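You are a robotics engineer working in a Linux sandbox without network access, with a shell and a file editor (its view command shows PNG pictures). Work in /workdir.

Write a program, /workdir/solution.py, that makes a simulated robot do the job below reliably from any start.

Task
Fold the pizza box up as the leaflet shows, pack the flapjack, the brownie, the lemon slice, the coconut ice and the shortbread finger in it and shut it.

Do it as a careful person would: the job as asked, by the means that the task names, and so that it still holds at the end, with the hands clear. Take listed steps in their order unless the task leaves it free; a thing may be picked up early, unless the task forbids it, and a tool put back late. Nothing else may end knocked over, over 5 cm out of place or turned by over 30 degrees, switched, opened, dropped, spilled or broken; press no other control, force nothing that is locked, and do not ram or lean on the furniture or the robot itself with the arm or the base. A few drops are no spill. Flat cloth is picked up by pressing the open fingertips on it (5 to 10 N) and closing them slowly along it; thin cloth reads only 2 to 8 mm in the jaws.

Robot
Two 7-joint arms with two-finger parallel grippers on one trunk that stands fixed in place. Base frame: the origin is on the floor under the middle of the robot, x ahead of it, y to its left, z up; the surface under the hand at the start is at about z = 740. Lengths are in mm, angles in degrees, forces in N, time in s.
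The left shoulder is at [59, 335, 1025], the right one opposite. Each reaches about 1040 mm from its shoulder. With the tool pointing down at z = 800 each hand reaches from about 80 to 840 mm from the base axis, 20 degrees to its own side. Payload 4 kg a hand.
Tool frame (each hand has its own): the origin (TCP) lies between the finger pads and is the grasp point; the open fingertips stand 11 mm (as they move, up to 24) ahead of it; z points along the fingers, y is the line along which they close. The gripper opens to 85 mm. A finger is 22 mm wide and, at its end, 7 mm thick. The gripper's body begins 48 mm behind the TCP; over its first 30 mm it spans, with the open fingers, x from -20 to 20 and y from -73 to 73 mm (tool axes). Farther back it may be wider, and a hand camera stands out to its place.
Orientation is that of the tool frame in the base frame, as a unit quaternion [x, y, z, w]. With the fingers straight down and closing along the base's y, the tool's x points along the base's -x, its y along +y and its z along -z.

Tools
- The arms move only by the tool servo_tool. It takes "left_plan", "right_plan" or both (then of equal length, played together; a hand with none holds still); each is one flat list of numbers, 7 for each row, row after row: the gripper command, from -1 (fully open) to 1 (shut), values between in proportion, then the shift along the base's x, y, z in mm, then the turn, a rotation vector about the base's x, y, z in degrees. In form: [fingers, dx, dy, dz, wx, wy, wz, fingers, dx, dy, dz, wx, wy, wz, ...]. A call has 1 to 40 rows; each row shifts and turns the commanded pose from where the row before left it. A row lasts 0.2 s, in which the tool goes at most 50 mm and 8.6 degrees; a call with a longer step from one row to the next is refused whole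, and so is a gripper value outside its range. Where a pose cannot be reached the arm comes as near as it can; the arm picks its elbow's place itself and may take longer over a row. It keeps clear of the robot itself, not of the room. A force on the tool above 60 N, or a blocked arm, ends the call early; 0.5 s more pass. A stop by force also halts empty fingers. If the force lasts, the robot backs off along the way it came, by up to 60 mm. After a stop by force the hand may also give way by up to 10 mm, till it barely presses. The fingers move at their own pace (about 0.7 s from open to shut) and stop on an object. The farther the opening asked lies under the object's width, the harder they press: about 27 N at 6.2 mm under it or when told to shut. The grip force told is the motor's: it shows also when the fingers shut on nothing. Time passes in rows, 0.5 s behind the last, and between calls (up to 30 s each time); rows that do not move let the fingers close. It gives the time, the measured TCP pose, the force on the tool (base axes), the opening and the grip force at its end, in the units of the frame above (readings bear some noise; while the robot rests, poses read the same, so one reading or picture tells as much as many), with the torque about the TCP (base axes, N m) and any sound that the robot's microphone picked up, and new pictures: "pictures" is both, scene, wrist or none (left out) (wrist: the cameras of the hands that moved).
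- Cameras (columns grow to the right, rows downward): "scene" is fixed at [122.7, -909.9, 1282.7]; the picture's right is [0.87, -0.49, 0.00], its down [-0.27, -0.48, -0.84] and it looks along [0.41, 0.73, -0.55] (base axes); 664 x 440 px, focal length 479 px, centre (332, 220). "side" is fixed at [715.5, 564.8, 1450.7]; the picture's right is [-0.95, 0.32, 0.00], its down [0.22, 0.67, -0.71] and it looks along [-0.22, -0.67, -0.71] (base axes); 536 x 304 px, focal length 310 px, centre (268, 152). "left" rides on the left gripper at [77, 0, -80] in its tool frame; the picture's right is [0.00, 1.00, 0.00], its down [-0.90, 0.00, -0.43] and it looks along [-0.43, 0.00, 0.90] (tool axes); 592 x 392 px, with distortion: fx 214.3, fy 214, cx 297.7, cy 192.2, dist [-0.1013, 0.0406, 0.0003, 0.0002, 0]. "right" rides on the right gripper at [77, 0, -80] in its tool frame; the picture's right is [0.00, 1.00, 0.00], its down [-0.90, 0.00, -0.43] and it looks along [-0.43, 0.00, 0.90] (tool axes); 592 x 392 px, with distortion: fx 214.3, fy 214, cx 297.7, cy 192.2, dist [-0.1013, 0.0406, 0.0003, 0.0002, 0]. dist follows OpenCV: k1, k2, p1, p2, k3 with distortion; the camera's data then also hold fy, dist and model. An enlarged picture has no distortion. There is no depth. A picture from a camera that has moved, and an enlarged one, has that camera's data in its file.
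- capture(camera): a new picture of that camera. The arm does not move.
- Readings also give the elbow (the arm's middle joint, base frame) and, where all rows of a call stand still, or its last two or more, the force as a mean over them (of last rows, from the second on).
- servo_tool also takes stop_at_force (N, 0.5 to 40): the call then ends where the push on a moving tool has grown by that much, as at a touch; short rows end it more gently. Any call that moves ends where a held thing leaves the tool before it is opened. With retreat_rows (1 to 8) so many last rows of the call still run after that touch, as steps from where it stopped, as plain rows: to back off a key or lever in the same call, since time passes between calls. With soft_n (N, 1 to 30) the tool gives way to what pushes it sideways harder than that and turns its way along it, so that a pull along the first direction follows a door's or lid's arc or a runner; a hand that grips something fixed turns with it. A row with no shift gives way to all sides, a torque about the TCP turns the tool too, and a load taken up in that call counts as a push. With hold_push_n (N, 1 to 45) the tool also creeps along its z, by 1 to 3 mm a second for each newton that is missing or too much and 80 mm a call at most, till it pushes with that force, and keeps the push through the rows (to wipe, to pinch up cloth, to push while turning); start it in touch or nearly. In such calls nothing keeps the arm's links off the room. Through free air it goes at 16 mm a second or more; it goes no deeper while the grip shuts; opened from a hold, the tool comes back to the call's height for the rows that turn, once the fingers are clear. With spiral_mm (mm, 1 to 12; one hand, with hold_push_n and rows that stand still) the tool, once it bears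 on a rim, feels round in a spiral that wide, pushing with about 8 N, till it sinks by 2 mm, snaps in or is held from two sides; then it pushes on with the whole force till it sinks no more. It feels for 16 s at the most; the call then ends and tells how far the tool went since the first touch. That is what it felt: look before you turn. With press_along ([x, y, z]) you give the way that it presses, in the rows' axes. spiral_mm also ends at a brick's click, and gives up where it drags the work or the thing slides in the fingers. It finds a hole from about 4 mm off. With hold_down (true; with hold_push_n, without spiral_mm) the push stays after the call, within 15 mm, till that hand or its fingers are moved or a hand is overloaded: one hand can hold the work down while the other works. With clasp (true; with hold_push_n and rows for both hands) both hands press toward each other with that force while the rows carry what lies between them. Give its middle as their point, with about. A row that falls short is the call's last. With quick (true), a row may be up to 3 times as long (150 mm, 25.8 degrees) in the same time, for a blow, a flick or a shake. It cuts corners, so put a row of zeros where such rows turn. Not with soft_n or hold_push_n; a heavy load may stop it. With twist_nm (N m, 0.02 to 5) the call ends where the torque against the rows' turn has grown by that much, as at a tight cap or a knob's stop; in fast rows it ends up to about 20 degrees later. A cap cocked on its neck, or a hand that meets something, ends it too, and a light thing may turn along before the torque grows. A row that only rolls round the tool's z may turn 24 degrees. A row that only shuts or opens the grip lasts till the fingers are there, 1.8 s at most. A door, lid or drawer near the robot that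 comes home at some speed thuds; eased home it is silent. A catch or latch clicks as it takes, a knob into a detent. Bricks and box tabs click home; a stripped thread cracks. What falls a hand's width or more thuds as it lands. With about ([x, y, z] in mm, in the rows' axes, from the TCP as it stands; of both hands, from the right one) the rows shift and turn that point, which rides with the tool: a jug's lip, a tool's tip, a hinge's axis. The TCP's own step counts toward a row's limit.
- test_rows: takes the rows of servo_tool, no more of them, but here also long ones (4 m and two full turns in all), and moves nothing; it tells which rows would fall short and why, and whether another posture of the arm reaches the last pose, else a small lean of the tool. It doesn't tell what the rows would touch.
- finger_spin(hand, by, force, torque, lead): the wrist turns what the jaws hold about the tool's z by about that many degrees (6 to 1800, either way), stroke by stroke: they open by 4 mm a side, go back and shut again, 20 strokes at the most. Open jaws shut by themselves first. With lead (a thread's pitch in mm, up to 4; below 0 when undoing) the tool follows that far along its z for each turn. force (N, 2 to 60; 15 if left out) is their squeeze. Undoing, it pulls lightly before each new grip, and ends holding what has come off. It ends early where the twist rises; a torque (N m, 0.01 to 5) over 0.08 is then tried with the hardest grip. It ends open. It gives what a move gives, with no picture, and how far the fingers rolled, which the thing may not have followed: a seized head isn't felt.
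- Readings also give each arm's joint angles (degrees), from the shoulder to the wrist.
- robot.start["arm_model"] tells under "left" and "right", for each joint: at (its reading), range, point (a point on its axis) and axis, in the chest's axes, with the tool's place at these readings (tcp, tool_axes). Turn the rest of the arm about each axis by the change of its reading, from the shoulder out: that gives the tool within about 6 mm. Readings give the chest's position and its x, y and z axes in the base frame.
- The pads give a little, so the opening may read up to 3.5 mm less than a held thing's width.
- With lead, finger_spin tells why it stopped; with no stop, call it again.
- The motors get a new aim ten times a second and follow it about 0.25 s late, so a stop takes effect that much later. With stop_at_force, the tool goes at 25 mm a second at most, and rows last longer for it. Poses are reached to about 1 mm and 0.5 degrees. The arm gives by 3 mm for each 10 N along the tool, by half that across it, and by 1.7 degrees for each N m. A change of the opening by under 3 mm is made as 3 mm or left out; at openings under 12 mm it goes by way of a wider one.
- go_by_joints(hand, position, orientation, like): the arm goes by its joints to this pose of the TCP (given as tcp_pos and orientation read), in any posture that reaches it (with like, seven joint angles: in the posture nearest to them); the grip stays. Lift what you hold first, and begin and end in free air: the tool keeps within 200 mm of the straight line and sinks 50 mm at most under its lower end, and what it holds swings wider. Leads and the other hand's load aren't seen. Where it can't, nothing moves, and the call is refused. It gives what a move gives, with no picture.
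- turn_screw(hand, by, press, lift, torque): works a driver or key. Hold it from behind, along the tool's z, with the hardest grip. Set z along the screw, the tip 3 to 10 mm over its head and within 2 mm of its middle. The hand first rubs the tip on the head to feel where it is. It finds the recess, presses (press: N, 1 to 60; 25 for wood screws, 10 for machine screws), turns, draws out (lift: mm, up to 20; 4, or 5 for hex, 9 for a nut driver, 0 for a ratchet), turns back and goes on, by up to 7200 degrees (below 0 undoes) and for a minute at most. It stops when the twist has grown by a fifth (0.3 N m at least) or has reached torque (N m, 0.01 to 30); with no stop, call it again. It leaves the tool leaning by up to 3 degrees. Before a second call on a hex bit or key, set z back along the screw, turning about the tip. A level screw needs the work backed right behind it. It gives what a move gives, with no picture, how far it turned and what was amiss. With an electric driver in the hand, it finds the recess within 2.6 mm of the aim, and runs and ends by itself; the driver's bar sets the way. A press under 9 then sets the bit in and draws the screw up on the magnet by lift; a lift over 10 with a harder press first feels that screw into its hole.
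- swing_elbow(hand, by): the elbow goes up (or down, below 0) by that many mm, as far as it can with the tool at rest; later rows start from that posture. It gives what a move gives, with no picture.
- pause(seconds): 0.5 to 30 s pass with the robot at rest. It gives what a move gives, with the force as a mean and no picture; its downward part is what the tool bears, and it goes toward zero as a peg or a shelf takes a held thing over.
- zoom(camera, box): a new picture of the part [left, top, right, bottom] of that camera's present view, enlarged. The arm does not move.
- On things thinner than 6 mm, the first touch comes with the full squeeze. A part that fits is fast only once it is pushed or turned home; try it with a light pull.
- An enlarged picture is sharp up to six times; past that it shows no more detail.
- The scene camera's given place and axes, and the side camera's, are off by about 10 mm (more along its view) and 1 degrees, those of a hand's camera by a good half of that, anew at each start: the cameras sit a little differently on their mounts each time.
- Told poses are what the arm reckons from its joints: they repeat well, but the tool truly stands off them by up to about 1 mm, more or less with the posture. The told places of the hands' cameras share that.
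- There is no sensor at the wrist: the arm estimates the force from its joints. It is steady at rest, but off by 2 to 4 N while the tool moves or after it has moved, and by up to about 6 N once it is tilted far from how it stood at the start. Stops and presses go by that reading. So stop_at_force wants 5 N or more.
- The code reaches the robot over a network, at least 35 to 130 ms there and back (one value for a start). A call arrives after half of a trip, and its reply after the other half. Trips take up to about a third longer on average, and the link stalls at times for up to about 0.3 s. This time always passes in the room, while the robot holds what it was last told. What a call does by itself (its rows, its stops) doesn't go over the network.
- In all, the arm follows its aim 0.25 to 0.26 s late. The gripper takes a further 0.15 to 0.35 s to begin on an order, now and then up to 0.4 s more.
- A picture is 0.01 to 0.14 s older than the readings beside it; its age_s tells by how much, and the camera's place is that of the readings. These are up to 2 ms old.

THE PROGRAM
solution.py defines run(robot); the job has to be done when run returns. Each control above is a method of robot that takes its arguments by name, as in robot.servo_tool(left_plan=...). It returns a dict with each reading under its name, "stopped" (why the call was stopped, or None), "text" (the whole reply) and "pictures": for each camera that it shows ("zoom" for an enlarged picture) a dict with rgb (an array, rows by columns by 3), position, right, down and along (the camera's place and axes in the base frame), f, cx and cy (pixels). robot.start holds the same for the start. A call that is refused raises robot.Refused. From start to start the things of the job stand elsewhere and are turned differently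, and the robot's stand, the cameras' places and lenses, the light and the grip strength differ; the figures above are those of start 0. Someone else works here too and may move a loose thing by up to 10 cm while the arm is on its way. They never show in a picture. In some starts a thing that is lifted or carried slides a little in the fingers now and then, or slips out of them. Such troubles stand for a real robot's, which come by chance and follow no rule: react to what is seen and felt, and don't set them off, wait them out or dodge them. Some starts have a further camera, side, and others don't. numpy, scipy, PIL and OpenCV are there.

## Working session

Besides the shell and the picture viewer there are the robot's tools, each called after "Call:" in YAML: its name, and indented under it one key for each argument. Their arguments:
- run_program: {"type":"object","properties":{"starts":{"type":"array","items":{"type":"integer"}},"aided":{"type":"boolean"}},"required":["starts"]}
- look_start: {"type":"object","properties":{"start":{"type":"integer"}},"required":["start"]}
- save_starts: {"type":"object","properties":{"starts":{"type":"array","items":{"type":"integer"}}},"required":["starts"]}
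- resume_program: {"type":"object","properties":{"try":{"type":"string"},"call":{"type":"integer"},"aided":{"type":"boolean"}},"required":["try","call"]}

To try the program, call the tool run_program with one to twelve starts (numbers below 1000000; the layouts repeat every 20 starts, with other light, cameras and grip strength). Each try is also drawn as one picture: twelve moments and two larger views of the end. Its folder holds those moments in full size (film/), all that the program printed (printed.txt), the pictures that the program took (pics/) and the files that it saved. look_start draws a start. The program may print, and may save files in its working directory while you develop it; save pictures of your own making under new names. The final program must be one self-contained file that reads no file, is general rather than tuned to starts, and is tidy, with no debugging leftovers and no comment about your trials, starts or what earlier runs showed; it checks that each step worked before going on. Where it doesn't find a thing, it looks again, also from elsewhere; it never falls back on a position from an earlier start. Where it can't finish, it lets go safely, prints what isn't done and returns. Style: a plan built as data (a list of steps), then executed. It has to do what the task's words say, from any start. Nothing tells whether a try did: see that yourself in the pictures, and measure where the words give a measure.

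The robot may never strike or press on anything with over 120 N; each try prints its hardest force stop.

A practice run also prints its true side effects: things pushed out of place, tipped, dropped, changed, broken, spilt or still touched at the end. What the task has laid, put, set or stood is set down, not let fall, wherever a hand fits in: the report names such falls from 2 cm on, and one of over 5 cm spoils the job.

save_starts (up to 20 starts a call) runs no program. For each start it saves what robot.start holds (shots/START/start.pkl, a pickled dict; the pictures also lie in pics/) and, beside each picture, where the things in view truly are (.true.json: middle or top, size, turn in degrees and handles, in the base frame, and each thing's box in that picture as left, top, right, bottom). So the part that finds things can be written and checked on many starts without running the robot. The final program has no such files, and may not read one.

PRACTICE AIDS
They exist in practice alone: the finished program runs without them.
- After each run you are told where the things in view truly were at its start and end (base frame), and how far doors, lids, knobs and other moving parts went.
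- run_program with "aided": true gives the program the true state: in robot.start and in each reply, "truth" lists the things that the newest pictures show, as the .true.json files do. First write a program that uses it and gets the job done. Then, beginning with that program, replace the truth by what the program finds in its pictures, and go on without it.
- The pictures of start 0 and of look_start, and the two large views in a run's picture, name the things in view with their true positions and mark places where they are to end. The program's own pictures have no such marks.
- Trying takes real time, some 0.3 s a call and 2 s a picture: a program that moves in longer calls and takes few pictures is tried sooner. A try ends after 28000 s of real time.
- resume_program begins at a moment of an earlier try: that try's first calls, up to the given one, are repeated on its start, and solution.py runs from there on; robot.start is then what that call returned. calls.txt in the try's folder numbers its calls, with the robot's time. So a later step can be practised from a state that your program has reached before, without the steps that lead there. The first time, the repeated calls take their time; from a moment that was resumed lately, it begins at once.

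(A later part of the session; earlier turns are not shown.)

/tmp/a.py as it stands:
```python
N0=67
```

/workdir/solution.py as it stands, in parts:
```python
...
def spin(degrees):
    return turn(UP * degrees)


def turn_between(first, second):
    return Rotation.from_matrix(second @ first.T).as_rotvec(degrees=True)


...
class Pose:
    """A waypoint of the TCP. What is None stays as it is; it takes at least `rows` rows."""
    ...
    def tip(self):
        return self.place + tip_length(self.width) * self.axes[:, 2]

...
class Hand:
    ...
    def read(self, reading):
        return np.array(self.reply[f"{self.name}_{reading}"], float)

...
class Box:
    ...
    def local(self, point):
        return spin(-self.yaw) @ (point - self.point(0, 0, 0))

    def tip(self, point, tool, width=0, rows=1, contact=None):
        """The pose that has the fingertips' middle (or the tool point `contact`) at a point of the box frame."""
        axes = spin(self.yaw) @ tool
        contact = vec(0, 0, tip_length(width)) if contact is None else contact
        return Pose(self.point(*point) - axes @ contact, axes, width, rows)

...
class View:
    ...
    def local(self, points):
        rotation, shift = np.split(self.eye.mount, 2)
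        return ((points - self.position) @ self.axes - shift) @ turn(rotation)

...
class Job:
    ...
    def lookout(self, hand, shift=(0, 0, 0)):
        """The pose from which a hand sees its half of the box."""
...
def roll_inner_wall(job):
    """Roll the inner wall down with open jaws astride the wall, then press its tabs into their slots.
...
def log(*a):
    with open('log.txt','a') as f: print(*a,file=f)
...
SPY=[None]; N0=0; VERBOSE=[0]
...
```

```bash
cd /workdir; cat src/h_plan.py src/c_sight.py
```

```text
# ---------------------------------------------------------------------------------------------
# The plan
# ---------------------------------------------------------------------------------------------

@dataclass(frozen=True)
class Step:
    """An action done under a hold. It has worked if it doesn't say otherwise and the creases in
    `angles` are then seen within their bounds."""
    name: str
    action: Callable
    arguments: tuple = ()
    hold: Hold = None
    angles: dict = field(default_factory=dict)
    tries: int = 3


def at_least(angle, *names):
    return {name: (angle, 180) for name in names}


SIDE_OUT = Site(105, -290, least_x=343, play=4)
FRONT_OUT = Site(48, -285, spread=0.55)
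TO_PACK = Site(100, -200, least_x=435, room=45, play=10)
TO_SHUT = Site(120, -120, least_x=455, play=14, yaw=165)

PLAN = [
    Step("find the blank", find_blank, tries=1),
    Step("measure the cameras and the table's edge", calibrate),
    Step("find the cakes", count_cakes),
    Step("bring the blank to the edge", drag, (SIDE_OUT,), tries=6),
    Step("raise the right side", fold_flap, ("right side", 100, 0.5), BY_RIGHT, at_least(35, "right side")),
    Step("break the far creases", break_far_creases, (), ON_FAR_CORNER, at_least(9, "left side", "left lid wing")),
    Step("set the right side upright", fold_flap, ("right side", 150, 10), BY_RIGHT, at_least(81, "right side")),
    Step("raise the left side", fold_flap, ("left side", 100, 0.5), BY_LEFT, at_least(35, "left side")),
    Step("set the left side upright", fold_flap, ("left side", 150, 10), BY_LEFT, at_least(81, "left side")),
    Step("fold the back ears in", fold_ears, ("back", 143, 3), BY_LEFT,
         at_least(65, "left back ear", "right back ear")),
    Step("fold the front ears in", fold_ears, ("front", 143, 3), BY_RIGHT,
         at_least(70, "left front ear", "right front ear")),
    Step("bring the front panels over the edge", drag, (FRONT_OUT,), tries=6),
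    Step("raise the front wall", raise_front_wall, (), BY_RIGHT, at_least(25, "front wall")),
    Step("roll the inner wall down and lock it", roll_inner_wall, (), BY_RIGHT, at_least(80, "front wall"), tries=4),
    Step("bring the lid's wing over the edge", slide, (FRONT_OUT,)),
    Step("press the back ears home", fold_ears, ("back", 160, 6), BY_LEFT,
         at_least(85, "left back ear", "right back ear")),
    Step("raise the back wall", raise_back_wall, (), BY_LEFT, at_least(12, "back wall")),
    Step("fold the left wing", fold_flap, ("left lid wing", 110, 1), ON_LID, at_least(42, "left lid wing")),
    Step("fold the right wing", fold_flap, ("right lid wing", 110, 1), ON_LID, at_least(42, "right lid wing")),
    Step("raise the lid's flap", fold_flap, ("lid flap", 100, 0.5), ON_LID, at_least(35, "lid flap")),
    Step("fold the lid's flap over", fold_flap, ("lid flap", 174, 10), ON_LID, at_least(92, "lid flap")),
    Step("slide the box back onto the table", slide, (TO_PACK,)),
    Step("pack the flapjack", pack, ("flapjack", (-36, 42), 90, 20), tries=5),
    Step("pack the brownie", pack, ("brownie", (36, 54), 90, 20), tries=5),
    Step("pack the lemon slice", pack, ("lemon slice", (-36, -34), 90, 10), tries=5),
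    Step("pack the coconut ice", pack, ("coconut ice", (36, -52), 90, 10, True), tries=5),
    Step("pack the shortbread finger", pack, ("shortbread finger", (36, -1), 180, 15), tries=5),
    Step("bring the box between the hands", slide, (TO_SHUT,)),
    Step("shut the lid", shut_lid, (), ON_FRONT_WALL, {"back wall": (80, 100), "lid": (82, 100)}),
]


def perform(job, step, placing=None):
    """Do a step. If the box has left the site where the step `placing` put it, put it back first."""
    reason = "it did not come out right"
    for _ in range(step.tries):
        try:
            job.take_hold(step.hold)
            if placing and not job.box.is_at(job.goal, placing.arguments[0].play + 12):
                perform(job, placing)
                job.take_hold(step.hold)
            worked = step.action(job, *step.arguments) is not False
            if step.angles:
                job.look()
        except Failed as trouble:
            worked, reason = False, str(trouble)
            job.withdraw()
            job.box.doubts.update(dict.fromkeys(step.angles, 30))
            job.look()
        if worked and all(low <= job.box.angles[name] <= high for name, (low, high) in step.angles.items()):
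            return
    raise Failed(reason)


def run(robot):
    job, placing = Job(robot), None
    for index, step in enumerate(PLAN):
        places = step.action in (drag, slide)
        try:
            perform(job, step, None if places else placing)
        except (Failed, robot.Refused) as trouble:
            print(f"Could not {step.name}: {trouble}.")
            print("Not done:", "; ".join(later.name for later in PLAN[index:]))
            job.withdraw()
            return
        placing = step if places else placing
    print("The box is folded, packed and shut.")


# ---------------------------------------------------------------------------------------------
# Seeing. A colour is (log red/green, log green/blue, log brightness), less that of the table top.
# ---------------------------------------------------------------------------------------------

GREY = vec(0.14, -0.12)  # the tint of the robot, and of anything else without a colour
MOUNT_DOUBTS = (0.7, 0.7, 0.7, 6, 6, 6)  # of a camera's turn and shift on its mount
FINGERS_DOWN = 0.22  # the tangent under a camera's axis from which on the open fingers are in its way


def sample(image, pixels):
    """An image's values at these pixels; zero outside of it."""
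    flat = pixels.reshape(-1, 2).astype(np.float32)
    values = cv2.remap(image, np.resize(flat, (len(flat) // 1024 + 1, 1024, 2)), None, cv2.INTER_LINEAR)
    return values.reshape(-1, *image.shape[2:])[:len(flat)].reshape(*pixels.shape[:-1], *image.shape[2:])


def colour_of(rgb):
    red, green, blue = np.moveaxis(np.log(rgb), -1, 0)
    return np.stack([red - green, green - blue, (red + green + blue) / 3], -1)


def ramp(values, low, high):
    return np.clip((values - low) / (high - low), 0, 1)


def climb(score, start, spans, rounds=3, count=11):
    """The values round `start` that score best, by ever finer grids."""
    best, spans = vec(*start), vec(*spans)
    grid = np.array(list(itertools.product(np.linspace(-1, 1, count), repeat=len(best))))
    for _ in range(rounds):
        tried = best + grid * spans
        best, spans = tried[np.argmax(score(tried))], 0.25 * spans
    return best


def placed(points, poses):
    """Points of a thing's own frame in the base frame, for each of its poses (x, y, yaw)."""
    x, y, yaw = poses.T[..., None]
    ahead, aside, up = points.T
    return np.stack(np.broadcast_arrays(x + cos(yaw) * ahead - sin(yaw) * aside,
                                        y + sin(yaw) * ahead + cos(yaw) * aside, TABLE + up), -1)


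class Eye:
    """A hand's camera, with how it truly sits on its mount and how the table looks to it."""

    def __init__(self, robot, hand):
        self.robot, self.name = robot, hand.name
        self.mount, self.table = np.zeros(6), None

    def view(self):
        return View(self, self.robot.capture(camera=self.name)["pictures"][self.name])


class View:
    """A picture without its distortion, with maps of where it shows card and what lies behind card."""

    def __init__(self, eye, picture):
        self.eye, self.position = eye, vec(*picture["position"])
        self.axes = np.column_stack([picture["right"], picture["down"], picture["along"]])
        self.lens = vec((picture["f"], 0, picture["cx"]), (0, picture.get("fy", picture["f"]), picture["cy"]), UP)
        rgb = cv2.undistort(picture["rgb"].astype(np.float32), self.lens, vec(*picture.get("dist", np.zeros(5))))
        colour = colour_of(cv2.GaussianBlur(rgb, (0, 0), 0.6) + 6)
        lit = ramp(np.exp(colour[..., 2]), 22, 36)
        if eye.table is None:
            greenness = lit * (colour[..., 1] - 2 * colour[..., 0])
            eye.table = np.median(colour[greenness > np.percentile(greenness, 96) - 0.1], axis=0)
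        self.colour = colour - eye.table
        warm, yellow = np.moveaxis(self.colour[..., :2] - GREY, -1, 0)
        hue, vivid = np.degrees(np.arctan2(warm, yellow)), np.hypot(warm, yellow)
        self.table = lit * ramp(vivid, 0.06, 0.13) * ramp(hue, -110, -90) * ramp(hue, 6, -14)
        floor = lit * ramp(vivid, 0.11, 0.18) * ramp(hue, 40, 54) * ramp(hue, 110, 90)
        card = lit * ramp(vivid, 0.11, 0.18) * ramp(hue, -14, 6) * ramp(hue, 54, 40)
        self.card = (card - self.table - floor).astype(np.float32)

    def local(self, points):
        rotation, shift = np.split(self.eye.mount, 2)
        return ((points - self.position) @ self.axes - shift) @ turn(rotation)

    def project(self, points):
        local = self.local(points)
        return (local[..., :2] / np.maximum(local[..., 2:], 1)) @ self.lens[:2, :2] + self.lens[:2, 2]

    def shows(self, points, radius):
        """Whether all within `radius` of each of these points is in the picture and clear of the fingers."""
        local = self.local(points)
        depth = np.maximum(local[..., 2:], 1)
        lowest = -self.lens[:2, 2] / self.lens[0, 0]
        highest = vec(-lowest[0], FINGERS_DOWN)
        return np.all((local[..., :2] - radius > lowest * depth) & (local[..., :2] + radius < highest * depth), axis=-1)

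    def hulls(self, solids):
        """For each convex solid in front of the camera, its corners' numbers and pixels round its outline."""
        corners = np.concatenate(solids)
        pixels, depths = self.project(corners).astype(np.float32), self.local(corners)[:, 2]
        for numbers in np.split(np.arange(len(corners)), np.cumsum([len(solid) for solid in solids])[:-1]):
            if depths[numbers].min() > 15:
                ring = numbers[cv2.convexHull(pixels[numbers], returnPoints=False).ravel()]
                yield ring, pixels[ring]

    def coverage(self, solids):
        """How much more card than background these solids cover, in pixels."""
        mask = np.zeros(self.card.shape, np.uint8)
        for _, hull in self.hulls(solids):
            cv2.fillConvexPoly(mask, np.round(16 * hull).astype(np.int32), 1, shift=4)
        return float(self.card[mask > 0].sum())

    def outline(self, solids):
        """Points along the solids' joint outline, as blends of their corners, and its outward normals."""
        corners, hulls = np.concatenate(solids), list(self.hulls(solids))
        blends, normals = [np.zeros((0, len(corners)))], [np.zeros((0, 2))]
        for ring, hull in hulls:
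            for first, second, (right, down) in zip(ring, np.roll(ring, -1), np.roll(hull, -1, 0) - hull):
                count = int(np.linalg.norm(corners[second] - corners[first]) / 5)
                blend = np.zeros((count, len(corners)))
                blend[:, second] = (np.arange(count) + 0.5) / max(count, 1)
                blend[:, first] = 1 - blend[:, second]
                blends.append(blend)
                normals.append(np.tile(unit([down, -right]), (count, 1)))
        blends, normals = np.concatenate(blends), np.concatenate(normals)
        pixels = self.project(blends @ corners)
        free = np.all((pixels > 4) & (pixels < vec(*self.card.shape[::-1]) - 5), axis=1)
        for (_, hull), beyond in itertools.product(hulls, (0.2, 3)):
            sides, offsets = np.roll(hull, -1, 0) - hull, (pixels + beyond * normals)[:, None] - hull
            free &= np.any(sides[:, 0] * offsets[..., 1] < sides[:, 1] * offsets[..., 0], axis=1)
        return blends[free], normals[free]

    def rim(self, pixels, normals, reach):
        """How far out along each normal the card ends, and how clearly."""
        offsets = np.arange(-reach - 2.25, reach + 2.5, 0.5)
        profiles = sample(self.card, pixels[:, None] + offsets[:, None] * normals[:, None])
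        sums = np.pad(np.cumsum(profiles, axis=1), ((0, 0), (1, 0)))
        falls = (2 * sums[:, 5:-5] - sums[:, :-10] - sums[:, 10:]) / 10
        middles = offsets[4:-5] + 0.25
        best = np.argmax(falls - 0.15 * (middles / reach) ** 2, axis=1)
        near = np.maximum(falls - 0.6 * falls[np.arange(len(best)), best, None], 1e-6)
        near *= np.abs(middles - middles[best, None]) < 2.1
        return near @ middles / near.sum(axis=1), ramp(falls[np.arange(len(best)), best], 0.45, 0.7)


def fit_box(box, views, eyes=(), reaches=(9, 6, 4, 3, 3)):
    """Adjust the box's place and angles, and these eyes' mounts, till its outline lies on that of the card.

    Returns how many points of the outline then do, and what share they are of those that tell."""
    names = [name for name in PANELS if box.doubts[name]]
    doubts = vec(30, 30, 10, *(box.doubts[name] for name in names), *MOUNT_DOUBTS * len(eyes))
    first = values = vec(box.x, box.y, box.yaw, *(box.angles[name] for name in names), *np.zeros(6 * len(eyes)))

    def adopt(values):
        box.x, box.y, box.yaw = values[:3]
        box.angles.update(zip(names, values[3:]))
        for eye, mount in zip(eyes, values[3 + len(names):].reshape(-1, 6)):
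            eye.mount = mount
        return box.solids()

    for reach in reaches:
        solids = adopt(values)
        outlines = [view.outline(solids) for view in views]

        def pixels(solids):
            return [view.project(blends @ np.concatenate(solids)) for view, (blends, _) in zip(views, outlines)]

        before, normals = pixels(solids), [normals for _, normals in outlines]
        errors, clear = np.hstack([view.rim(*where, reach) for view, *where in zip(views, before, normals)])
        slopes = np.array([np.sum((np.vstack(pixels(adopt(values + 0.1 * nudge))) - np.vstack(before))
                                  * np.vstack(normals), axis=1) / 0.1 for nudge in np.eye(len(values))])
        step = np.zeros(len(values))
        for _ in range(4):
            weighted = slopes * 0.25 * clear / (1 + ((errors - step @ slopes) / (reach / 3)) ** 2)
            step = np.linalg.solve(weighted @ slopes.T + np.diag(doubts ** -2.0),
                                   weighted @ errors + (first - values) / doubts ** 2)
        values = values + step
    adopt(values)
    on_rim = float(clear @ (np.abs(errors) < 1.6))
    astray = sum(np.sum((sample(view.card, where + 3 * out) > 0.5) | (sample(view.card, where - 3 * out) < -0.5))
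                 for view, where, out in zip(views, before, normals))
    return on_rim, on_rim / max(on_rim + astray, 1)


def search_box(box, views, span, swing):
    """Move the box, by up to `span` and `swing`, to where it covers card and has none round it."""
    grid = np.mgrid[-300:301:20, -300:441:20, :1].reshape(3, -1).T @ spin(17)  # askew to the card's edges
    on_card = [point @ axes.T + origin for name, (axes, origin) in box.frames().items() for point in grid
               if cv2.pointPolygonTest(np.float32(PANELS[name].outline), point[:2].tolist(), False) >= 0]
    around = placed(grid, np.array([[box.x, box.y, box.yaw]]))[0]
    around = around[np.abs(box.gaps(around) - 25) < 20]
    points = (np.vstack([on_card, around]) - box.point(0, 0, 0)) @ spin(box.yaw)
    signs = np.where(np.arange(len(points)) < len(on_card), 1, -1)

    def score(poses):
        return sum(sample(view.card, view.project(placed(points, poses))) @ signs for view in views)

    box.x, box.y, box.yaw = climb(score, (box.x, box.y, box.yaw), (span, span, swing), count=13)


def scan_creases(box, views):
    """Give each crease that is in doubt the angle at which its panels best cover the card."""
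    for name in PANELS:
        if box.doubts[name] >= 10:
            angles = np.arange(-12, 125, 2 if name in ("base", "back wall", "lid") else 4)
            surprise = np.log1p(((angles - box.angles[name]) / box.doubts[name]) ** 2)
            scores = [sum(view.coverage(replace(box, angles={**box.angles, name: angle}).solids()) for view in views)
                      for angle in angles]
            box.angles[name] = float(angles[np.argmax(scores - 25 * surprise)])


def locate_box(box, views):
    """Update the box from these views. Tells whether it was seen; if not, it stays as it was."""
    fits = []
    for span, swing, doubt in ((0, 0, 1.5), (40, 8, 1.5), (130, 35, 1.5), (0, 0, 10)):
        doubts = {name: max(known, doubt * (name != "base")) for name, known in box.doubts.items()}
        trial = replace(box, angles=dict(box.angles), doubts=doubts)
        if span:
            search_box(trial, views, span, swing)
        scan_creases(trial, views)
        fits.append((*fit_box(trial, views), trial))
        if fits[-1][0] > 40 and fits[-1][1] > 0.85:
            break
    count, share, best = max(fits, key=lambda fit: fit[0] * fit[1])
    if count < 40 or share < 0.7:
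        return False
    box.x, box.y, box.yaw, box.angles = best.x, best.y, best.yaw, best.angles
    box.doubts = {name: min(doubt, 4) for name, doubt in box.doubts.items()}
    return True


def locate_edge(views, y):
    """The table's near edge, as seen beside this y."""
    along = y + np.arange(-350, 351, 10.0)
    tops = [view.table * ramp(view.colour[..., 2], -0.9, -0.4) for view in views]

    def score(lines):
        total = 0
        for inset in (-30, -12, -4, -1.5, 1.5, 4, 12, 30):
            x = lines[:, :1] + lines[:, 1:] * (along - y) + inset
            points = np.stack(np.broadcast_arrays(x, along, TABLE), -1)
            for view, top in zip(views, tops):
                total += np.sign(inset) * sample(top, view.project(points)).sum(axis=1)
        return total

    x, slope = climb(score, (290, 0), (140, 0.15), rounds=4)
    if score(np.array([[x, slope]]))[0] < 60:
        raise Failed("the table's edge is not to be seen")
    return Edge(x - slope * y, slope)


COLOURS = {"flapjack": (0.36, 0.44, 0.1), "brownie": (0.54, 0.16, -0.95), "lemon slice": (0.18, 0.29, 0.33),
           "coconut ice": (0.42, -0.21, 0.25), "shortbread finger": (0.2, 0.12, 0.29)}
SURE_MISFIT, WORST_MISFIT = 2.6, 2.9


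def difference(first, second):
    return np.linalg.norm((first - second) * (1, 1, 0.3), axis=-1)


def sharpness(views, size, z, poses):
    """How clearly all four sides of a block of this size show, for each of these poses."""
    points = []
    for axis, sign, level, inward, index in itertools.product((0, 1), (1, -1), (0, size[2]), (1, -1), range(6)):
        point = vec(0, 0, z - TABLE + level)
        point[axis] = sign * (size[axis] / 2 - inward * (2, 4.5)[index % 2])
        point[1 - axis] = (index - 2.5) * 0.15 * size[1 - axis]
        points.append(point)
    points, totals = placed(np.array(points), poses), []
    sides = points.reshape(len(poses), 4, -1, 3).mean(axis=2)
    outwards = sides - sides.mean(axis=1, keepdims=True)
    for view in views:
        colours = sample(view.colour, view.project(points)).reshape(-1, 4, 2, 2, 6, 3).mean(axis=4)
        foot, top = np.moveaxis(difference(colours[:, :, :, 0], colours[:, :, :, 1]), -1, 0)
        facing = np.sum(outwards * (view.position - sides), axis=-1) > 0
        totals.append(np.prod(np.maximum(foot * facing, top) + 0.01, axis=1) ** 0.25)
    return np.mean(totals, axis=0)


def discolouring(cake, views):
    """How far a cake's top is from its proper colour, allowing for glare and for too much light."""
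    spots = np.mgrid[-3:4, -3:4, 10:11].reshape(3, -1).T * cake.size / 10 + (0, 0, cake.z - TABLE)
    spots, misses = placed(spots, np.array([[cake.x, cake.y, cake.yaw]]))[0], []
    glares = vec(0, 10, 25, 45, 70, 100, 140)
    for view in views:
        seen = sample(view.colour, view.project(spots)).mean(axis=0)
        warm, yellow, bright = COLOURS[cake.name] + view.eye.table
        rgb = np.exp(vec(warm, 0, -yellow) + bright - (warm - yellow) / 3)
        proper = colour_of(np.minimum(vec(0.8, 1, 1.2)[:, None, None] * rgb + glares[:, None], 260)) - view.eye.table
        misses.append(np.min(difference(seen, proper) + np.sqrt(glares) / 120))
    return np.mean(sorted(misses)[:2])


def clutter(cake, views):
    """What share of the rim round a cake is neither table nor card, as it is round a drawing on the leaflet."""
    wider, shares = replace(cake, size=vec(*cake.size) + (16, 16, 0)).corners(), []
    for view in views:
        for _, hull in view.hulls([np.vstack([wider, wider + cake.size[2] * UP])]):
            rim = np.linspace(hull, np.roll(hull, -1, 0), 8, endpoint=False)
            shares.append(1 - sample(view.table + np.maximum(view.card, 0), rim).mean())
    return np.mean(shares)


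def fit_cake(cake, views, span, swing):
    """The cake, moved by up to `span` and `swing` to where its sides show best, and how badly it fits there."""
    def score(poses):
        return sharpness(views, cake.size, cake.z, poses)

    x, y, yaw = pose = climb(score, (cake.x, cake.y, cake.yaw), (span, span, swing))
    cake = replace(cake, x=x, y=y, yaw=yaw)
    return cake, 4 * discolouring(cake, views) - np.log(score(pose[None])[0])


def standing_out(views, spots):
    """How much the colour at each of these spots differs from that of the table or card all round it."""
    pattern = [(radius * cos(angle), radius * sin(angle), 15) for radius in (6, 42) for angle in range(0, 360, 30)]
    points, scores, count = placed(np.array(pattern), spots.reshape(-1, 3)), 0, 0
    for view in views:
        pixels, shown = view.project(points), view.shows(points.mean(axis=1), 35)
        colours = sample(view.colour, pixels)
        contrast = np.sort(difference(colours[:, 12:], colours[:, :12].mean(axis=1, keepdims=True)))[:, 2]
        plain = ramp(sample(view.table + np.maximum(view.card, 0), pixels[:, 12:]).mean(axis=1), 0.45, 0.7)
        scores, count = scores + shown * plain * np.minimum(contrast, 0.25), count + shown
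    return cv2.GaussianBlur((scores / np.maximum(count, 2)).reshape(spots.shape[:2]), (0, 0), 1.3)


def find_cakes(views, edge, known, limit):
    """The cakes, other than the known ones, that show in two or more views, told apart by size and colour."""
    spots = np.moveaxis(np.mgrid[edge.x + 12:edge.x + 500:6, -420:400:6, :1][..., 0], 0, -1)
    scores, candidates, taken = standing_out(views, spots), [], list(known)
    kinds = [name for name in SIZES if all(cake.name != name for cake in known)]
    for _ in range(14):
        for cake in taken:
            scores[cake.covers(spots, 18)] = 0
        if scores.max() < 0.02:
            break
        x, y, _ = spot = spots.reshape(-1, 3)[np.argmax(scores)]
        scores[np.linalg.norm(spots - spot, axis=-1) < 15] = 0
        showing = [view for view in views if view.shows(vec(x, y, TABLE + 15), 35)]
        if len(showing) > 1:
            fits = {name: fit_cake(Cake(name, SIZES[name], x, y, TABLE, 0), showing, 20, 90) for name in SIZES}
            best, _ = min(fits.values(), key=lambda fit: fit[1])
            if edge.inset(best.foot()) > 12 and not any(cake.covers(best.foot(), 8) for cake in taken):
                doubt = 3 * max(clutter(best, showing) - 0.15, 0)
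                candidates.append([(fits[name][0], fits[name][1] + doubt) for name in kinds])
                taken.append(best)
    misfits = np.array([[min(misfit, WORST_MISFIT + 0.5) for _, misfit in fits] for fits in candidates])
    chosen = [candidates[spot][kind] for spot, kind in zip(*linear_sum_assignment(misfits.reshape(-1, len(kinds))))]
    return {cake.name: cake for cake, misfit in chosen if misfit < limit}
```

```bash
cd /workdir; cat dev/shim1.py; echo ------; cat dev/res0.py; echo ------; cat dev/trace.py; echo -----; cat /tmp/x1.py; cat mk1.sh rs.sh sm.sh mkf.sh
```

```text
# ---- logging shim (the program does not use the truth)
import pickle, time
np.set_printoptions(precision=1, suppress=True, linewidth=200)
SH={'right side':'RS','left side':'LS','right front ear':'RF','left front ear':'LF','right back ear':'RB','left back ear':'LB','front wall':'FW','wall top':'WT','inner wall':'IW','back wall':'BW','lid':'LID','right lid wing':'RW','left lid wing':'LW','lid flap':'FL','base':'B'}
def log(*a):
    with open('log.txt','a') as f: print(*a,file=f)
def tt(r): return {t['name'].replace('pizza box ',''):t for t in r.get('truth',[])}
def tpose(T):
    t=T['pizza box']; yaw=t['yaw']
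    ys=[np.degrees(np.arctan2(*(np.array(v['axis'])[1::-1])))+o for k,o in(('back wall',0),('front wall',180),('right side',90),('left side',-90)) if (v:=T.get(k))]
    yaw+=np.mean([0]+[(y-yaw+180)%360-180 for y in ys]); c=vec(*t['centre'])+spin(yaw)@vec(0,-96.5*(1-cos(t['tilt'])),0)
    return c[0],c[1],yaw%360,t['tilt']
class Spy:
    def __init__(s,r): s.r=r; s.n=N0; s.T={}; s.new={}; s.start=r.start; s.Refused=r.Refused; s.step=''; s.T.update(tt(r.start)); s.pics=[]; s.t=0; s.states={}; s.job=None
    def __getattr__(s,k):
        f=getattr(s.r,k)
        def g(**kw):
            try: r=f(**kw)
            except s.Refused as e: log(f'   [{s.n}] REFUSED',k,str(e)[:200]); raise
            s.n+=1; s.T.update(tt(r)); s.t=r.get('time_s',s.t)
            if k!='capture': s.new={}
            else: s.new.update(tt(r))
            if r['stopped'] and ('held thing' not in r['stopped'] or s.step.startswith('pack')): log(f'   [{s.n}] stop:',r['stopped'][:90])
            if k=='servo_tool' and s.step.startswith('pack') and 'left_plan' in kw and VERBOSE[0]: log(f"   [{s.n}] cmd {(1-kw['left_plan'][-7])*42.5:.1f} w {r['left_width']} f {r['left_grasp_force']} z {r['left_tcp_pos'][2]} F {r['left_ft_force']}")
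            if 'left_joint angles' in r and 'right_joint angles' in r and k!='capture' and (G:=gap(r['left_joint angles'],r['right_joint angles'])[0])[0]<(400 if VERBOSE[0]==2 else 150): log(f'   [{s.n}] gap {G[0]:.0f} links {G[1:]} j3 {r["left_joint angles"][2]} {r["right_joint angles"][2]}')
            for l in r['text'].split('\n'):
                if 'heard' in l or 'short' in l: log(f'   [{s.n}]',l.replace('out of reach, approached as far as the arm can','')[:150])
            if k=='servo_tool' and s.step.startswith('roll') and r['left_grasp_force']>15: log(f"   [{s.n}] pinch w {r['left_width']} f {r['left_grasp_force']}")
            if k=='servo_tool' and s.step.startswith('pack') and 'left_plan' in kw and len(kw['left_plan'])==42 and not any(kw['left_plan'][1:7]): log(f"   [{s.n}] grip w {r['left_width']} f {r['left_grasp_force']}")
            if k=='go_by_joints' and not s.step.startswith(('find the blank','shut')): log(f'   [{s.n}] ELBOW',kw['hand'],r[kw['hand']+'_joint angles'])
            if k=='servo_tool' and 'hold_push_n' in kw and len(H:=[h for h in('left','right') if h+'_plan' in kw])==1 and (fz:=r[H[0]+'_ft_force'][2])<0.6*kw['hold_push_n']: log(f'   [{s.n}] WEAK press {fz} of',kw['hold_push_n'])
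            if k=='capture':
                p=dict(r['pictures'][kw['camera']]); p['rgb']=cv2.imencode('.png',p['rgb'])[1]
                s.pics.append(dict(n=s.n,step=s.step,cam=kw['camera'],pic=p,truth=dict(s.T),box=s.job.box and pickle.loads(pickle.dumps(s.job.box.__dict__))))
            return r
        return g
import pickle,numpy as np
from scipy.spatial.transform import Rotation as Rt
AM={'left': {'at': [-9.54, 26.31, -36.81, 86.09, 16.11, 73.0, 150.83], 'range': [[-175.0, 175.0], [-126.0, 126.0], [-175.0, 175.0], [2.0, 145.0], [-175.0, 175.0], [-117.0, 117.0], [-175.0, 175.0]], 'point': [[60.0, 330.0, -128.4], [59.1, 335.3, 0.0], [150.0, 357.0, 188.6], [239.4, 366.9, 378.9], [411.0, 264.2, 319.5], [499.3, 214.7, 288.5], [499.1, 214.6, 121.0]], 'axis': [[0.0, 0.0, -1.0], [-0.1658, 0.9862, 0.0], [0.4371, 0.0735, 0.8964], [0.3969, 0.8786, -0.2656], [0.835, -0.4658, -0.2929], [0.4871, 0.8734, -0.0003], [-0.0006, 0.0, -1.0]], 'slides': [False, False, False, False, False, False, False], 'tcp': [499.0, 214.6, -21.0], 'tool_axes': [[-1.0, -0.0004, 0.0006], [-0.0004, 1.0, 0.0], [-0.0006, 0.0, -1.0]]}, 'right': {'at': [-27.88, 30.64, -65.49, 82.69, 27.8, 84.17, 142.76], 'range': [[-175.0, 175.0], [-126.0, 126.0], [-175.0, 175.0], [2.0, 145.0], [-175.0, 175.0], [-117.0, 117.0], [-175.0, 175.0]], 'point': [[60.0, -330.0, -128.4], [57.5, -334.8, 0.0], [149.3, -390.5, 181.0], [240.9, -436.0, 365.0], [402.9, -305.9, 347.0], [486.7, -242.0, 336.4], [486.8, -241.8, 169.0]], 'axis': [[0.0, 0.0, 1.0], [0.4677, 0.8839, 0.0], [-0.4505, 0.2384, -0.8604], [-0.4979, 0.7328, 0.4637], [-0.7924, -0.6018, 0.1002], [-0.6049, 0.7963, -0.0004], [-0.0014, -0.0005, 1.0]], 'slides': [False, False, False, False, False, False, False], 'tcp': [487.0, -241.7, 26.9], 'tool_axes': [[-1.0, 0.0004, -0.0014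], [0.0004, 1.0, 0.0005], [0.0014, 0.0005, -1.0]]}}
def fk(side,q):
    m=AM[side]; R=np.eye(3); t=np.zeros(3); P=[]
    for a,p,q0,qi in zip(m['axis'],m['point'],m['at'],q):
        p=np.array(p,float); P.append(R@p+t+(0,0,1024.8)); Ri=Rt.from_rotvec(np.array(a)*(qi-q0),degrees=True).as_matrix()
        t=t+R@(p-Ri@p); R=R@Ri
    return np.array(P+[R@np.array(m['tcp'])+t+(0,0,1024.8)]),R@np.array(m['tool_axes']).T
def gap(ql,qr):
    A,_=fk('left',ql); B,_=fk('right',qr); ts=np.linspace(0,1,12)[:,None]; best=[]
    for i in range(1,7):
        for j in range(1,7):
            a=A[i]+ts*(A[i+1]-A[i]); b=B[j]+ts*(B[j+1]-B[j]); best.append((np.linalg.norm(a[:,None]-b,axis=2).min().round(),i,j))
    return sorted(best)[:3]
SPY=[None]; N0=0; VERBOSE=[0]
_lb=locate_box; _fb=fit_box; LAST=[0]
def fit_box(*a,**k):
    LAST[0]=r=_fb(*a,**k); return r
def locate_box(box,views):
    old=vec(box.x,box.y,box.yaw); oa=dict(box.angles); od=dict(box.doubts); ok=_lb(box,views); T=SPY[0].new
    ch=[f"{SH[k]}={box.angles[k]:.0f}"+(f"({T[k]['now']:.0f})" if k in T else '') for k in SH if od[k]>=10 or abs(box.angles[k]-oa[k])>6]
    new=vec(box.x,box.y,box.yaw); err=new-tpose(T)[:3] if 'pizza box' in T else np.zeros(3); err[2]=wrap(err[2])
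    bad=np.abs(err*(1,1,3)).max()>2.5
    if ch or np.abs(new-old).max()>2 or not ok or bad or LAST[0][1]<0.85: log(f'   [{SPY[0].n}] {"box" if ok else "LOST"} {box.x:.0f},{box.y:.0f}/{box.yaw:.1f} d={(new-old).round()} q={LAST[0][0]:.0f}/{LAST[0][1]:.2f}',f'ERR={err}' if bad else '',*ch)
    return ok
_fc=fit_cake
def fit_cake(cake,views,span,swing):
    c,m=_fc(cake,views,span,swing); T=SPY[0].T
    if swing<90: log(f'   [{SPY[0].n}] {c.name[:4]} misfit {m:.2f} d={vec(c.x-cake.x,c.y-cake.y,c.yaw-cake.yaw)}',f"err={vec(c.x,c.y)-T[c.name]['centre'][:2]}" if c.name in T else '')
    return c,m
_fcs=find_cakes
def find_cakes(views,edge,known,limit):
    C=_fcs(views,edge,known,limit); T=SPY[0].T
    log(f'   [{SPY[0].n}] cakes',*[f"{n[:2]} {c.x:.0f},{c.y:.0f} m{_fc(c,[v for v in views if v.shows(c.foot()+15*UP,35)] or views,0,0)[1]:.1f}"+(f" e{np.hypot(*(vec(c.x,c.y)-T[n]['centre'][:2])):.0f}" if n in T else '') for n,c in C.items()]); return C
_perform=perform; _run=run
def perform(job,step,placing=None):
    s=job.robot; s.job=job; s.step=step.name; log(f'{step.name} @{s.n} j3',*[int(h.read('joint angles')[2]) for h in job.hands.values()])
    s.states[s.n]=pickle.loads(pickle.dumps(dict(step=step.name,goal=job.goal and job.goal.__dict__,box=job.box and job.box.__dict__,edge=job.edge and (job.edge.x,job.edge.slope),packed=job.packed,cakes={k:c.__dict__ for k,c in job.cakes.items()},
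        hold=next((k for k,v in globals().items() if v is job.hold and isinstance(v,Hold)),None),eyes={e.name:(e.mount,e.table) for e in job.eyes.values()},
        hands={h.name:(h.place,h.axes,h.width,h.holding) for h in job.hands.values()})))
    _perform(job,step,placing)
    if step.action is calibrate: log('   mounts',*[e.mount for e in job.eyes.values()],f'edge {job.edge.x:.0f} {job.edge.slope:.4f} box {job.box.x:.0f},{job.box.y:.0f}/{job.box.yaw:.1f} q={LAST[0][0]:.0f}/{LAST[0][1]:.2f}',vec(job.box.x,job.box.y,job.box.yaw)-tpose(s.T)[:3] if 'pizza box' in s.T else '')
def has_moved(job):
    seen=replace(job.box); ok=_lb(seen,job.views()); d=vec(seen.x-job.box.x,seen.y-job.box.y,seen.yaw-job.box.yaw)
    if not ok or np.abs(d*(1,1,3)).max()>3: log(f'   [{SPY[0].n}] CLOSE look {ok} d={d} q={LAST[0][0]:.0f}/{LAST[0][1]:.2f}')
    return ok and not seen.is_at(job.box,12)
Job.has_moved=has_moved
_wd=Job.withdraw
def withdraw(job):
    import sys; log('   WITHDRAW',sys.exc_info()[1]); _wd(job)
Job.withdraw=withdraw
_mh=move_hands
def move_hands(paths,**kw):
    want={h:[p for p in path if p.place is not None] for h,path in paths.items()}
    r=_mh(paths,**kw)
    for h,path in want.items():
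        ds=[np.linalg.norm(p.place-WRIST_BACK*p.axes[:,2]-SHOULDERS[h.name]) for p in path if p.axes is not None]
        if ds and (min(ds)<245 or max(ds)>735): log(f'   [{SPY[0].n}] reach {h.name} {min(ds):.0f}..{max(ds):.0f}')
        e=np.linalg.norm(h.read('tcp_pos')-h.place); ea=np.linalg.norm(turn_between(Rotation.from_quat(h.read('orientation')).as_matrix(),h.axes))
        if (e>6 or ea>4) and not h.holding: log(f'   [{SPY[0].n}] off {h.name} {e:.0f}/{ea:.0f}',h.read('joint angles').round(),h.read('ft_force'))
    return r
def run(robot):
    SPY[0]=s=Spy(robot); t0=time.time()
    try: _run(s)
    finally:
        log('end',s.n,s.t,'real',round(time.time()-t0)); pickle.dump(dict(pics=s.pics,states=s.states),open('data.pkl','wb'))
------
# resume a try that has no data.pkl: the box is taken from the truth
def restore(robot):
    job=Job(robot); robot.job=job
    for c in ('scene','left','right'): robot.capture(camera=c)
    job.box=Box(*tpose(robot.T)[:3]); job.goal=replace(job.box)
    for k in SH:
        if k in robot.T: job.box.angles[k]=robot.T[k]['now']
    log('truth',vec(*tpose(robot.T)),{SH[k]:round(robot.T[k]['now']) for k in SH if k in robot.T},'L',job.left.place,job.left.read('joint angles'),'R',job.right.place,job.right.read('ft_force'))
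    return job
def _run(robot): experiment(restore(robot))
------
# split every move of the traced step into single waypoints and log the truth after each
def tlog(tag=''):
    r=SPY[0].r.capture(camera='scene'); SPY[0].n+=1; T=tt(r)
    if TRACE_SIDE: r2=SPY[0].r.capture(camera='side'); SPY[0].n+=1; T.update(tt(r2))
    log(f'   [{SPY[0].n}] {tag}',vec(*tpose(T)) if 'pizza box' in T else '',*[f"{SH[k]}={T[k]['now']:.1f}" for k in TRACE if k in T],*([LASTR[0][h+'_ft_force'] for h in TRACE_F]+[LASTR[0][h+'_width'] for h in TRACE_F] if LASTR[0] else []))
_mh2=move_hands; TRACING=[False]; TRACE_SIDE=False; LASTR=[None]; TRACE_F=['left']
def move_hands(paths,**kw):
    if not TRACING[0] or kw or not TRACE_IF(paths): return _mh2(paths,**kw)
    for i in range(len(next(iter(paths.values())))):
        r=LASTR[0]=_mh2({h:[p[i]] for h,p in paths.items()}); tlog(f"{''.join(h.name[0] for h in paths)}{i}")
    return r
-----
TRACE=['right side']; TRACE_IF=lambda p:True
def experiment(job):
    box=job.box; hand=job.left; push=PUSHES['right side']; outward=(1,0); hand.width=0
    for _ in range(2):
        tool=push.axes(job,outward)
        path=box.swing((*push.crease,HINGE),outward,push.length,tool,steps(-6,100),0.4*push.length)
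        first,*way=over_edge(path,box.vector(1,0,0)); d=hand.place-first.place
        log('first off by',d,'turn',turn_between(first.axes,hand.axes),'tips',*[p.tip() for p in way[:6]])
        box.y+=d[1]; box.yaw+=turn_between(first.axes,hand.axes)[2]
        if first.tip()[0]>NEAREST_TIP-9: box.x+=d[0]
    TRACING[0]=True; hand.move(*way[:9])
#!/bin/bash
cd /workdir; ./mk.sh src/a_base.py src/b_box.py src/c_sight.py src/e_job.py src/d_survey.py src/f_fold.py src/g_pack.py src/h_plan.py dev/shim1.py "$@"
#!/bin/bash
cd /workdir; echo "RUN='$1'; N0=$2" > /tmp/rs_args.py; shift; shift; ./mk1.sh /tmp/rs_args.py dev/res.py "$@"
#!/bin/bash
# compact summary of anomalies in runs
for d in "$@"; do echo "== $d $(tail -1 runs/$d/log.txt)"; python - runs/$d/log.txt <<'P'
import sys,re
step=''
for l in open(sys.argv[1]):
    l=l.rstrip()
    if not l.startswith(' '): step=l.split(' j3')[0]; continue
    bad=any(k in l for k in ('stop:','CLOSE','REFUSED','ELBOW','WEAK','WITHDRAW','LOST','short by','ERR','reach ','cakes ')) 
    if 'cakes ' in l and step.startswith('find the cakes') and l.count(' m')==5 and max(map(int,re.findall(r' e(\d+)',l)+[0]))<6 and max(map(float,re.findall(r' m(-?[\d.]+)',l)))<2.2: bad=False
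    if m:=re.search(r'misfit ([-\d.]+) d=\[(.*?)\] ?(?:err=\[(.*?)\])?',l):
        d=[abs(float(x)) for x in m[2].split()]; e=[abs(float(x)) for x in (m[3] or '0').split()]
        bad=float(m[1])>2.2 or max(d)>9 or max(e)>7
    if m:=re.search(r'grip w [\d.]+ f ([\d.]+)',l): bad=float(m[1])<0.4 or float(m[1])>4
    if m:=re.search(r'q=(\d+)/([\d.]+)',l): bad|=float(m[2])<0.85 or int(m[1])<70
    if m:=re.search(r'\] box .*d=\[(.*?)\]',l): bad|=max(abs(float(x)) for x in m[1].split())>(36 if 'bring' in step or 'slide' in step else 12)
    if m:=re.search(r'gap (\d+) links \((\d), (\d)',l): bad=int(m[1])<(100 if m[2]==m[3]=='6' else 130)
    if m:=re.search(r'off \w+ (\d+)/(\d+)',l): bad=int(m[1])>13 or int(m[2])>4
    if bad: print(' ',step[:26],'|',l.strip()[:150])
P
done
#!/bin/bash
cd /workdir; ./mk.sh src/a_base.py src/b_box.py src/c_sight.py src/e_job.py src/d_survey.py src/f_fold.py src/g_pack.py src/h_plan.py
```

```bash
cd /workdir; ls runs/080_start32 runs/080_start32/film; ls runs/080_start32/pics | wc -l; wc -l runs/080_start32/calls.txt; sed -n '195,290p' runs/080_start32/calls.txt | cut -c1-150
```

```text
runs/080_start32:
calls.txt
film
film.png
pics
printed.txt
solution.py

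runs/080_start32/film:
00_0s.png
01_31s.png
02_59s.png
03_79s.png
04_104s.png
05_134s.png
06_175s.png
07_225s.png
08_286s.png
09_336s.png
10_416s.png
11_500s.png
146
288 runs/080_start32/calls.txt
195 351.0 s servo_tool
196 351.1 s capture
197 353.4 s servo_tool
198 354.7 s servo_tool
199 356.6 s servo_tool
200 358.4 s servo_tool
201 360.0 s servo_tool
202 361.4 s servo_tool
203 362.6 s servo_tool
204 363.9 s servo_tool
205 365.1 s servo_tool
206 366.4 s servo_tool
207 367.6 s servo_tool
208 369.6 s servo_tool
209 371.0 s servo_tool
210 373.2 s servo_tool
211 373.8 s servo_tool
212 375.4 s servo_tool
213 379.2 s servo_tool
214 381.2 s servo_tool
215 382.2 s servo_tool
216 384.0 s servo_tool
217 387.0 s servo_tool
218 388.2 s servo_tool
219 390.0 s servo_tool
220 390.1 s capture
221 393.1 s servo_tool
222 394.3 s servo_tool
223 396.1 s servo_tool
224 397.3 s servo_tool
225 398.8 s servo_tool
226 400.2 s servo_tool
227 401.4 s servo_tool
228 403.1 s servo_tool
229 404.5 s servo_tool
230 405.7 s servo_tool
231 406.9 s servo_tool
232 408.1 s servo_tool
233 409.4 s servo_tool
234 410.6 s servo_tool
235 414.4 s servo_tool
236 416.4 s servo_tool
237 417.4 s servo_tool
238 419.1 s servo_tool
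239 422.1 s servo_tool
240 423.4 s servo_tool
241 425.2 s servo_tool
242 425.3 s capture
243 428.6 s servo_tool
244 429.8 s servo_tool
245 431.6 s servo_tool
246 432.8 s servo_tool
247 434.9 s servo_tool
248 436.3 s servo_tool
249 437.4 s servo_tool
250 438.8 s servo_tool
251 440.0 s servo_tool
252 441.2 s servo_tool
253 442.4 s servo_tool
254 443.7 s servo_tool
255 444.9 s servo_tool
256 446.1 s servo_tool
257 449.9 s servo_tool
258 452.4 s servo_tool
259 453.4 s servo_tool
260 455.3 s servo_tool
261 458.3 s servo_tool
262 459.5 s servo_tool
263 461.3 s servo_tool
264 461.4 s capture
265 464.6 s servo_tool
266 465.8 s servo_tool
267 467.6 s servo_tool
268 468.8 s servo_tool
269 470.3 s servo_tool
270 471.5 s servo_tool
271 473.2 s servo_tool
272 474.4 s servo_tool
273 476.1 s servo_tool
274 477.4 s servo_tool
275 478.6 s servo_tool
276 479.8 s servo_tool
277 483.6 s servo_tool
278 485.6 s servo_tool
279 486.6 s servo_tool
280 488.5 s servo_tool
281 491.5 s servo_tool
282 492.7 s servo_tool
283 494.5 s servo_tool
284 494.6 s capture
285 495.9 s servo_tool
286 496.9 s servo_tool
287 498.3 s servo_tool
288 499.9 s servo_tool
```

```bash
cd /workdir; awk '{printf "%s %s %s; ", $1,$2,substr($4,1,3)}' runs/080_start32/calls.txt | tr ';' '\n' | sed -n '165,222p' | tr '\n' ';'; echo; grep -n -A14 "^raise the front wall" runs/081_start32/log.txt | cut -c1-160; ls runs/080_start32/pics | tail -24 | tr '\n' ' '
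```

```text
 165 311.4 ser; 166 313.9 ser; 167 315.4 ser; 168 315.6 cap; 169 315.7 cap; 170 317.2 ser; 171 317.3 cap; 172 317.5 cap; 173 318.9 ser; 174 320.3 ser; 175 322.1 ser; 176 323.3 ser; 177 324.5 ser; 178 326.5 ser; 179 328.3 ser; 180 328.4 cap; 181 328.5 cap; 182 332.0 ser; 183 332.8 ser; 184 332.9 cap; 185 333.0 cap; 186 334.5 ser; 187 334.6 cap; 188 334.8 cap; 189 336.2 ser; 190 337.6 ser; 191 339.6 ser; 192 340.8 ser; 193 346.2 ser; 194 349.1 ser; 195 351.0 ser; 196 351.1 cap; 197 353.4 ser; 198 354.7 ser; 199 356.6 ser; 200 358.4 ser; 201 360.0 ser; 202 361.4 ser; 203 362.6 ser; 204 363.9 ser; 205 365.1 ser; 206 366.4 ser; 207 367.6 ser; 208 369.6 ser; 209 371.0 ser; 210 373.2 ser; 211 373.8 ser; 212 375.4 ser; 213 379.2 ser; 214 381.2 ser; 215 382.2 ser; 216 384.0 ser; 217 387.0 ser; 218 388.2 ser; 219 390.0 ser; 220 390.1 cap; 221 393.1 ser; 222 394.3 ser;
34:raise the front wall @182 j3 -19 -25
35-   [197] box 374,-283/178.9 d=[ 0. -0.  0.] q=247/0.99  FW=40(48) WT=23(28) IW=24
36-roll the inner wall down and lock it @197 j3 -17 -33
37-   [201] off left 7/1 [  7.  67. -54. 110. -16. -11.  -6.] [-0.5 -1.  11.1]
38-   [202] gap 149 links (6, 6) j3 -29.3 -33.2
39-   [203] gap 149 links (6, 6) j3 -28.4 -33.2
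40-   [204] gap 146 links (6, 6) j3 -11.1 -33.2
41-   [205] gap 145 links (6, 6) j3 -1.9 -33.2
42-   [206] gap 147 links (6, 6) j3 -0.6 -33.2
43-   [207] gap 138 links (6, 6) j3 6.7 -33.2
44-   [208] gap 131 links (6, 6) j3 11.7 -33.2
45-   [209] gap 135 links (6, 6) j3 12.2 -33.2
46-   [210] gap 135 links (6, 6) j3 12.2 -33.2
47-   [211] gap 139 links (6, 6) j3 11.5 -33.2
48-   [212] gap 144 links (6, 6) j3 13.0 -33.2
204_right.json 204_right.png 213_left.json 213_left.png 214_right.json 214_right.png 217_left.json 217_left.png 218_right.json 218_right.png 220_left.json 220_left.png 221_right.json 221_right.png 230_left.json 230_left.png 256_left.json 256_left.png 280_left.json 280_left.png 303_left.json 303_left.png 325_left.json 325_left.png 
```

```bash
cd /workdir; cat > /tmp/x2.py <<'E'
TRACE=['front wall','wall top','inner wall','left front ear','right front ear','left side','right side']; TRACE_IF=lambda p:True
_tl=tlog
def tlog(tag=''):
    _tl(tag); h=SPY[0].job.left; b=SPY[0].job.box
    log('        j',h.read('joint angles').round(),'err',spin(-b.yaw)@(h.read('tcp_pos')-h.place),turn_between(h.axes,Rotation.from_quat(h.read('orientation')).as_matrix()),'w',h.width.__round__(1),'tip',b.local(Pose(h.place,h.axes,h.width).tip()))
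def experiment(job):
    job.right.holding=True; job.box.angles['front wall']=45; job.left.width=85
    log('lookout off',job.left.place-job.lookout(job.left).place, turn_between(job.lookout(job.left).axes,job.left.axes))
    d=job.left.place-job.lookout(job.left).place
    TRACING[0]=True; roll_inner_wall(job); tlog('end')
E
echo "N0=196" >/tmp/a.py; ./mk1.sh /tmp/a.py dev/res0.py dev/trace.py /tmp/x2.py; python -c "import ast;ast.parse(open('solution.py').read())"; cat runs/080_start32/printed.txt
```

```text
Could not roll the inner wall down and lock it: it did not come out right.
Not done: roll the inner wall down and lock it; bring the lid's wing over the edge; press the back ears home; raise the back wall; fold the left wing; fold the right wing; raise the lid's flap; fold the lid's flap over; slide the box back onto the table; pack the flapjack; pack the brownie; pack the lemon slice; pack the coconut ice; pack the shortbread finger; bring the box between the hands; shut the lid
```

Call:
resume_program:
  try: "080_start32"
  call: 196
  aided: true

```text
start 32: the program ran to its end; ended at 391 s after 54 calls; force stops 0; side effects: wj box is still touched; picture: runs/083_start32/film.png
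truly, at the start (base frame, mm): pizza box middle [480.0, -235.0, 741.0], turned 178.0 degrees; flapjack middle [657.0, 53.0, 749.0], turned 13.0 degrees; pizza box inside top [480.0, -237.0, 743.0], turned 178.0 degrees; brownie middle [453.0, 40.0, 750.0], turned 95.0 degrees; lemon slice middle [566.0, 110.0, 750.0], turned -98.0 degrees; coconut ice middle [386.0, 58.0, 750.0], turned -154.0 degrees; shortbread finger middle [538.0, 38.0, 748.0], turned -163.0 degrees; pizza box left side middle [595.0, -239.0, 741.0], turned to 0.0 degrees (shut 90.0, open 0.0); pizza box left back ear middle [591.0, -359.0, 741.0], turned to 0.0 degrees (shut 90.0, open 0.0); pizza box back wall middle [476.0, -356.0, 741.0], turned to -0.0 degrees (shut 90.0, open 0.0); pizza box left front ear middle [599.0, -117.0, 741.0], turned to -0.0 degrees (shut 90.0, open 0.0); pizza box front wall middle [483.0, -115.0, 741.0], turned to -0.0 degrees (shut 90.0, open 0.0); pizza box wall top middle [484.0, -87.0, 741.0], turned to -0.0 degrees (shut 90.0, open 0.0); pizza box right side middle [364.0, -232.0, 741.0], turned to 0.0 degrees (shut 90.0, open 0.0); pizza box inner wall middle [485.0, -60.0, 741.0], turned to 0.0 degrees (shut 90.0, open 0.0); pizza box right back ear middle [360.0, -352.0, 741.0], turned to 0.0 degrees (shut 90.0, open 0.0)
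truly, at the end (base frame, mm): pizza box middle [374.0, -283.0, 741.0], turned 180.0 degrees; flapjack middle [657.0, 53.0, 749.0], turned 13.0 degrees; pizza box inside top [374.0, -285.0, 743.0], turned 180.0 degrees; brownie middle [453.0, 40.0, 750.0], turned 95.0 degrees; lemon slice middle [566.0, 110.0, 750.0], turned -98.0 degrees; coconut ice middle [386.0, 58.0, 750.0], turned -154.0 degrees; shortbread finger middle [538.0, 38.0, 748.0], turned -163.0 degrees; pizza box wall top middle [375.0, -190.0, 790.0], turned to 80.8 degrees (shut 90.0, open 0.0); pizza box left back ear middle [439.0, -381.0, 766.0], turned to 82.2 degrees (shut 90.0, open 0.0); pizza box back wall middle [374.0, -404.0, 741.0], turned to 0.0 degrees (shut 90.0, open 0.0); pizza box inner wall middle [375.0, -194.0, 767.0], turned to 98.3 degrees (shut 90.0, open 0.0); pizza box front wall middle [375.0, -187.0, 766.0], turned to 89.5 degrees (shut 90.0, open 0.0); pizza box right back ear middle [309.0, -381.0, 766.0], turned to 80.7 degrees (shut 90.0, open 0.0); pizza box left side middle [466.0, -284.0, 766.0], turned to 89.2 degrees (shut 90.0, open 0.0); pizza box right front ear middle [312.0, -190.0, 766.0], turned to 89.6 degrees (shut 90.0, open 0.0); pizza box left front ear middle [438.0, -190.0, 766.0], turned to 89.6 degrees (shut 90.0, open 0.0)
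truly, parts that move: pizza box left side turns from 90 (shut) to 0 (open) degrees: 0 at the start, 0 to 146.2 on the way, 89.2 at the end; pizza box left back ear turns from 90 (shut) to 0 (open) degrees: 0 at the start, -27.9 to 145.9 on the way, 82.2 at the end; pizza box back wall turns from 90 (shut) to 0 (open) degrees: -0 at the start, -0 to 0.2 on the way, 0 at the end; pizza box left front ear turns from 90 (shut) to 0 (open) degrees: -0 at the start, -27.9 to 149.2 on the way, 89.6 at the end; pizza box front wall turns from 90 (shut) to 0 (open) degrees: -0 at the start, -0 to 92.6 on the way, 89.5 at the end; pizza box wall top turns from 90 (shut) to 0 (open) degrees: -0 at the start, -0 to 97.5 on the way, 80.8 at the end; pizza box right side turns from 90 (shut) to 0 (open) degrees: 0 at the start, 0 to 144.7 on the way, 81.7 at the end; pizza box inner wall turns from 90 (shut) to 0 (open) degrees: 0 at the start, 0 to 109.2 on the way, 98.3 at the end
```

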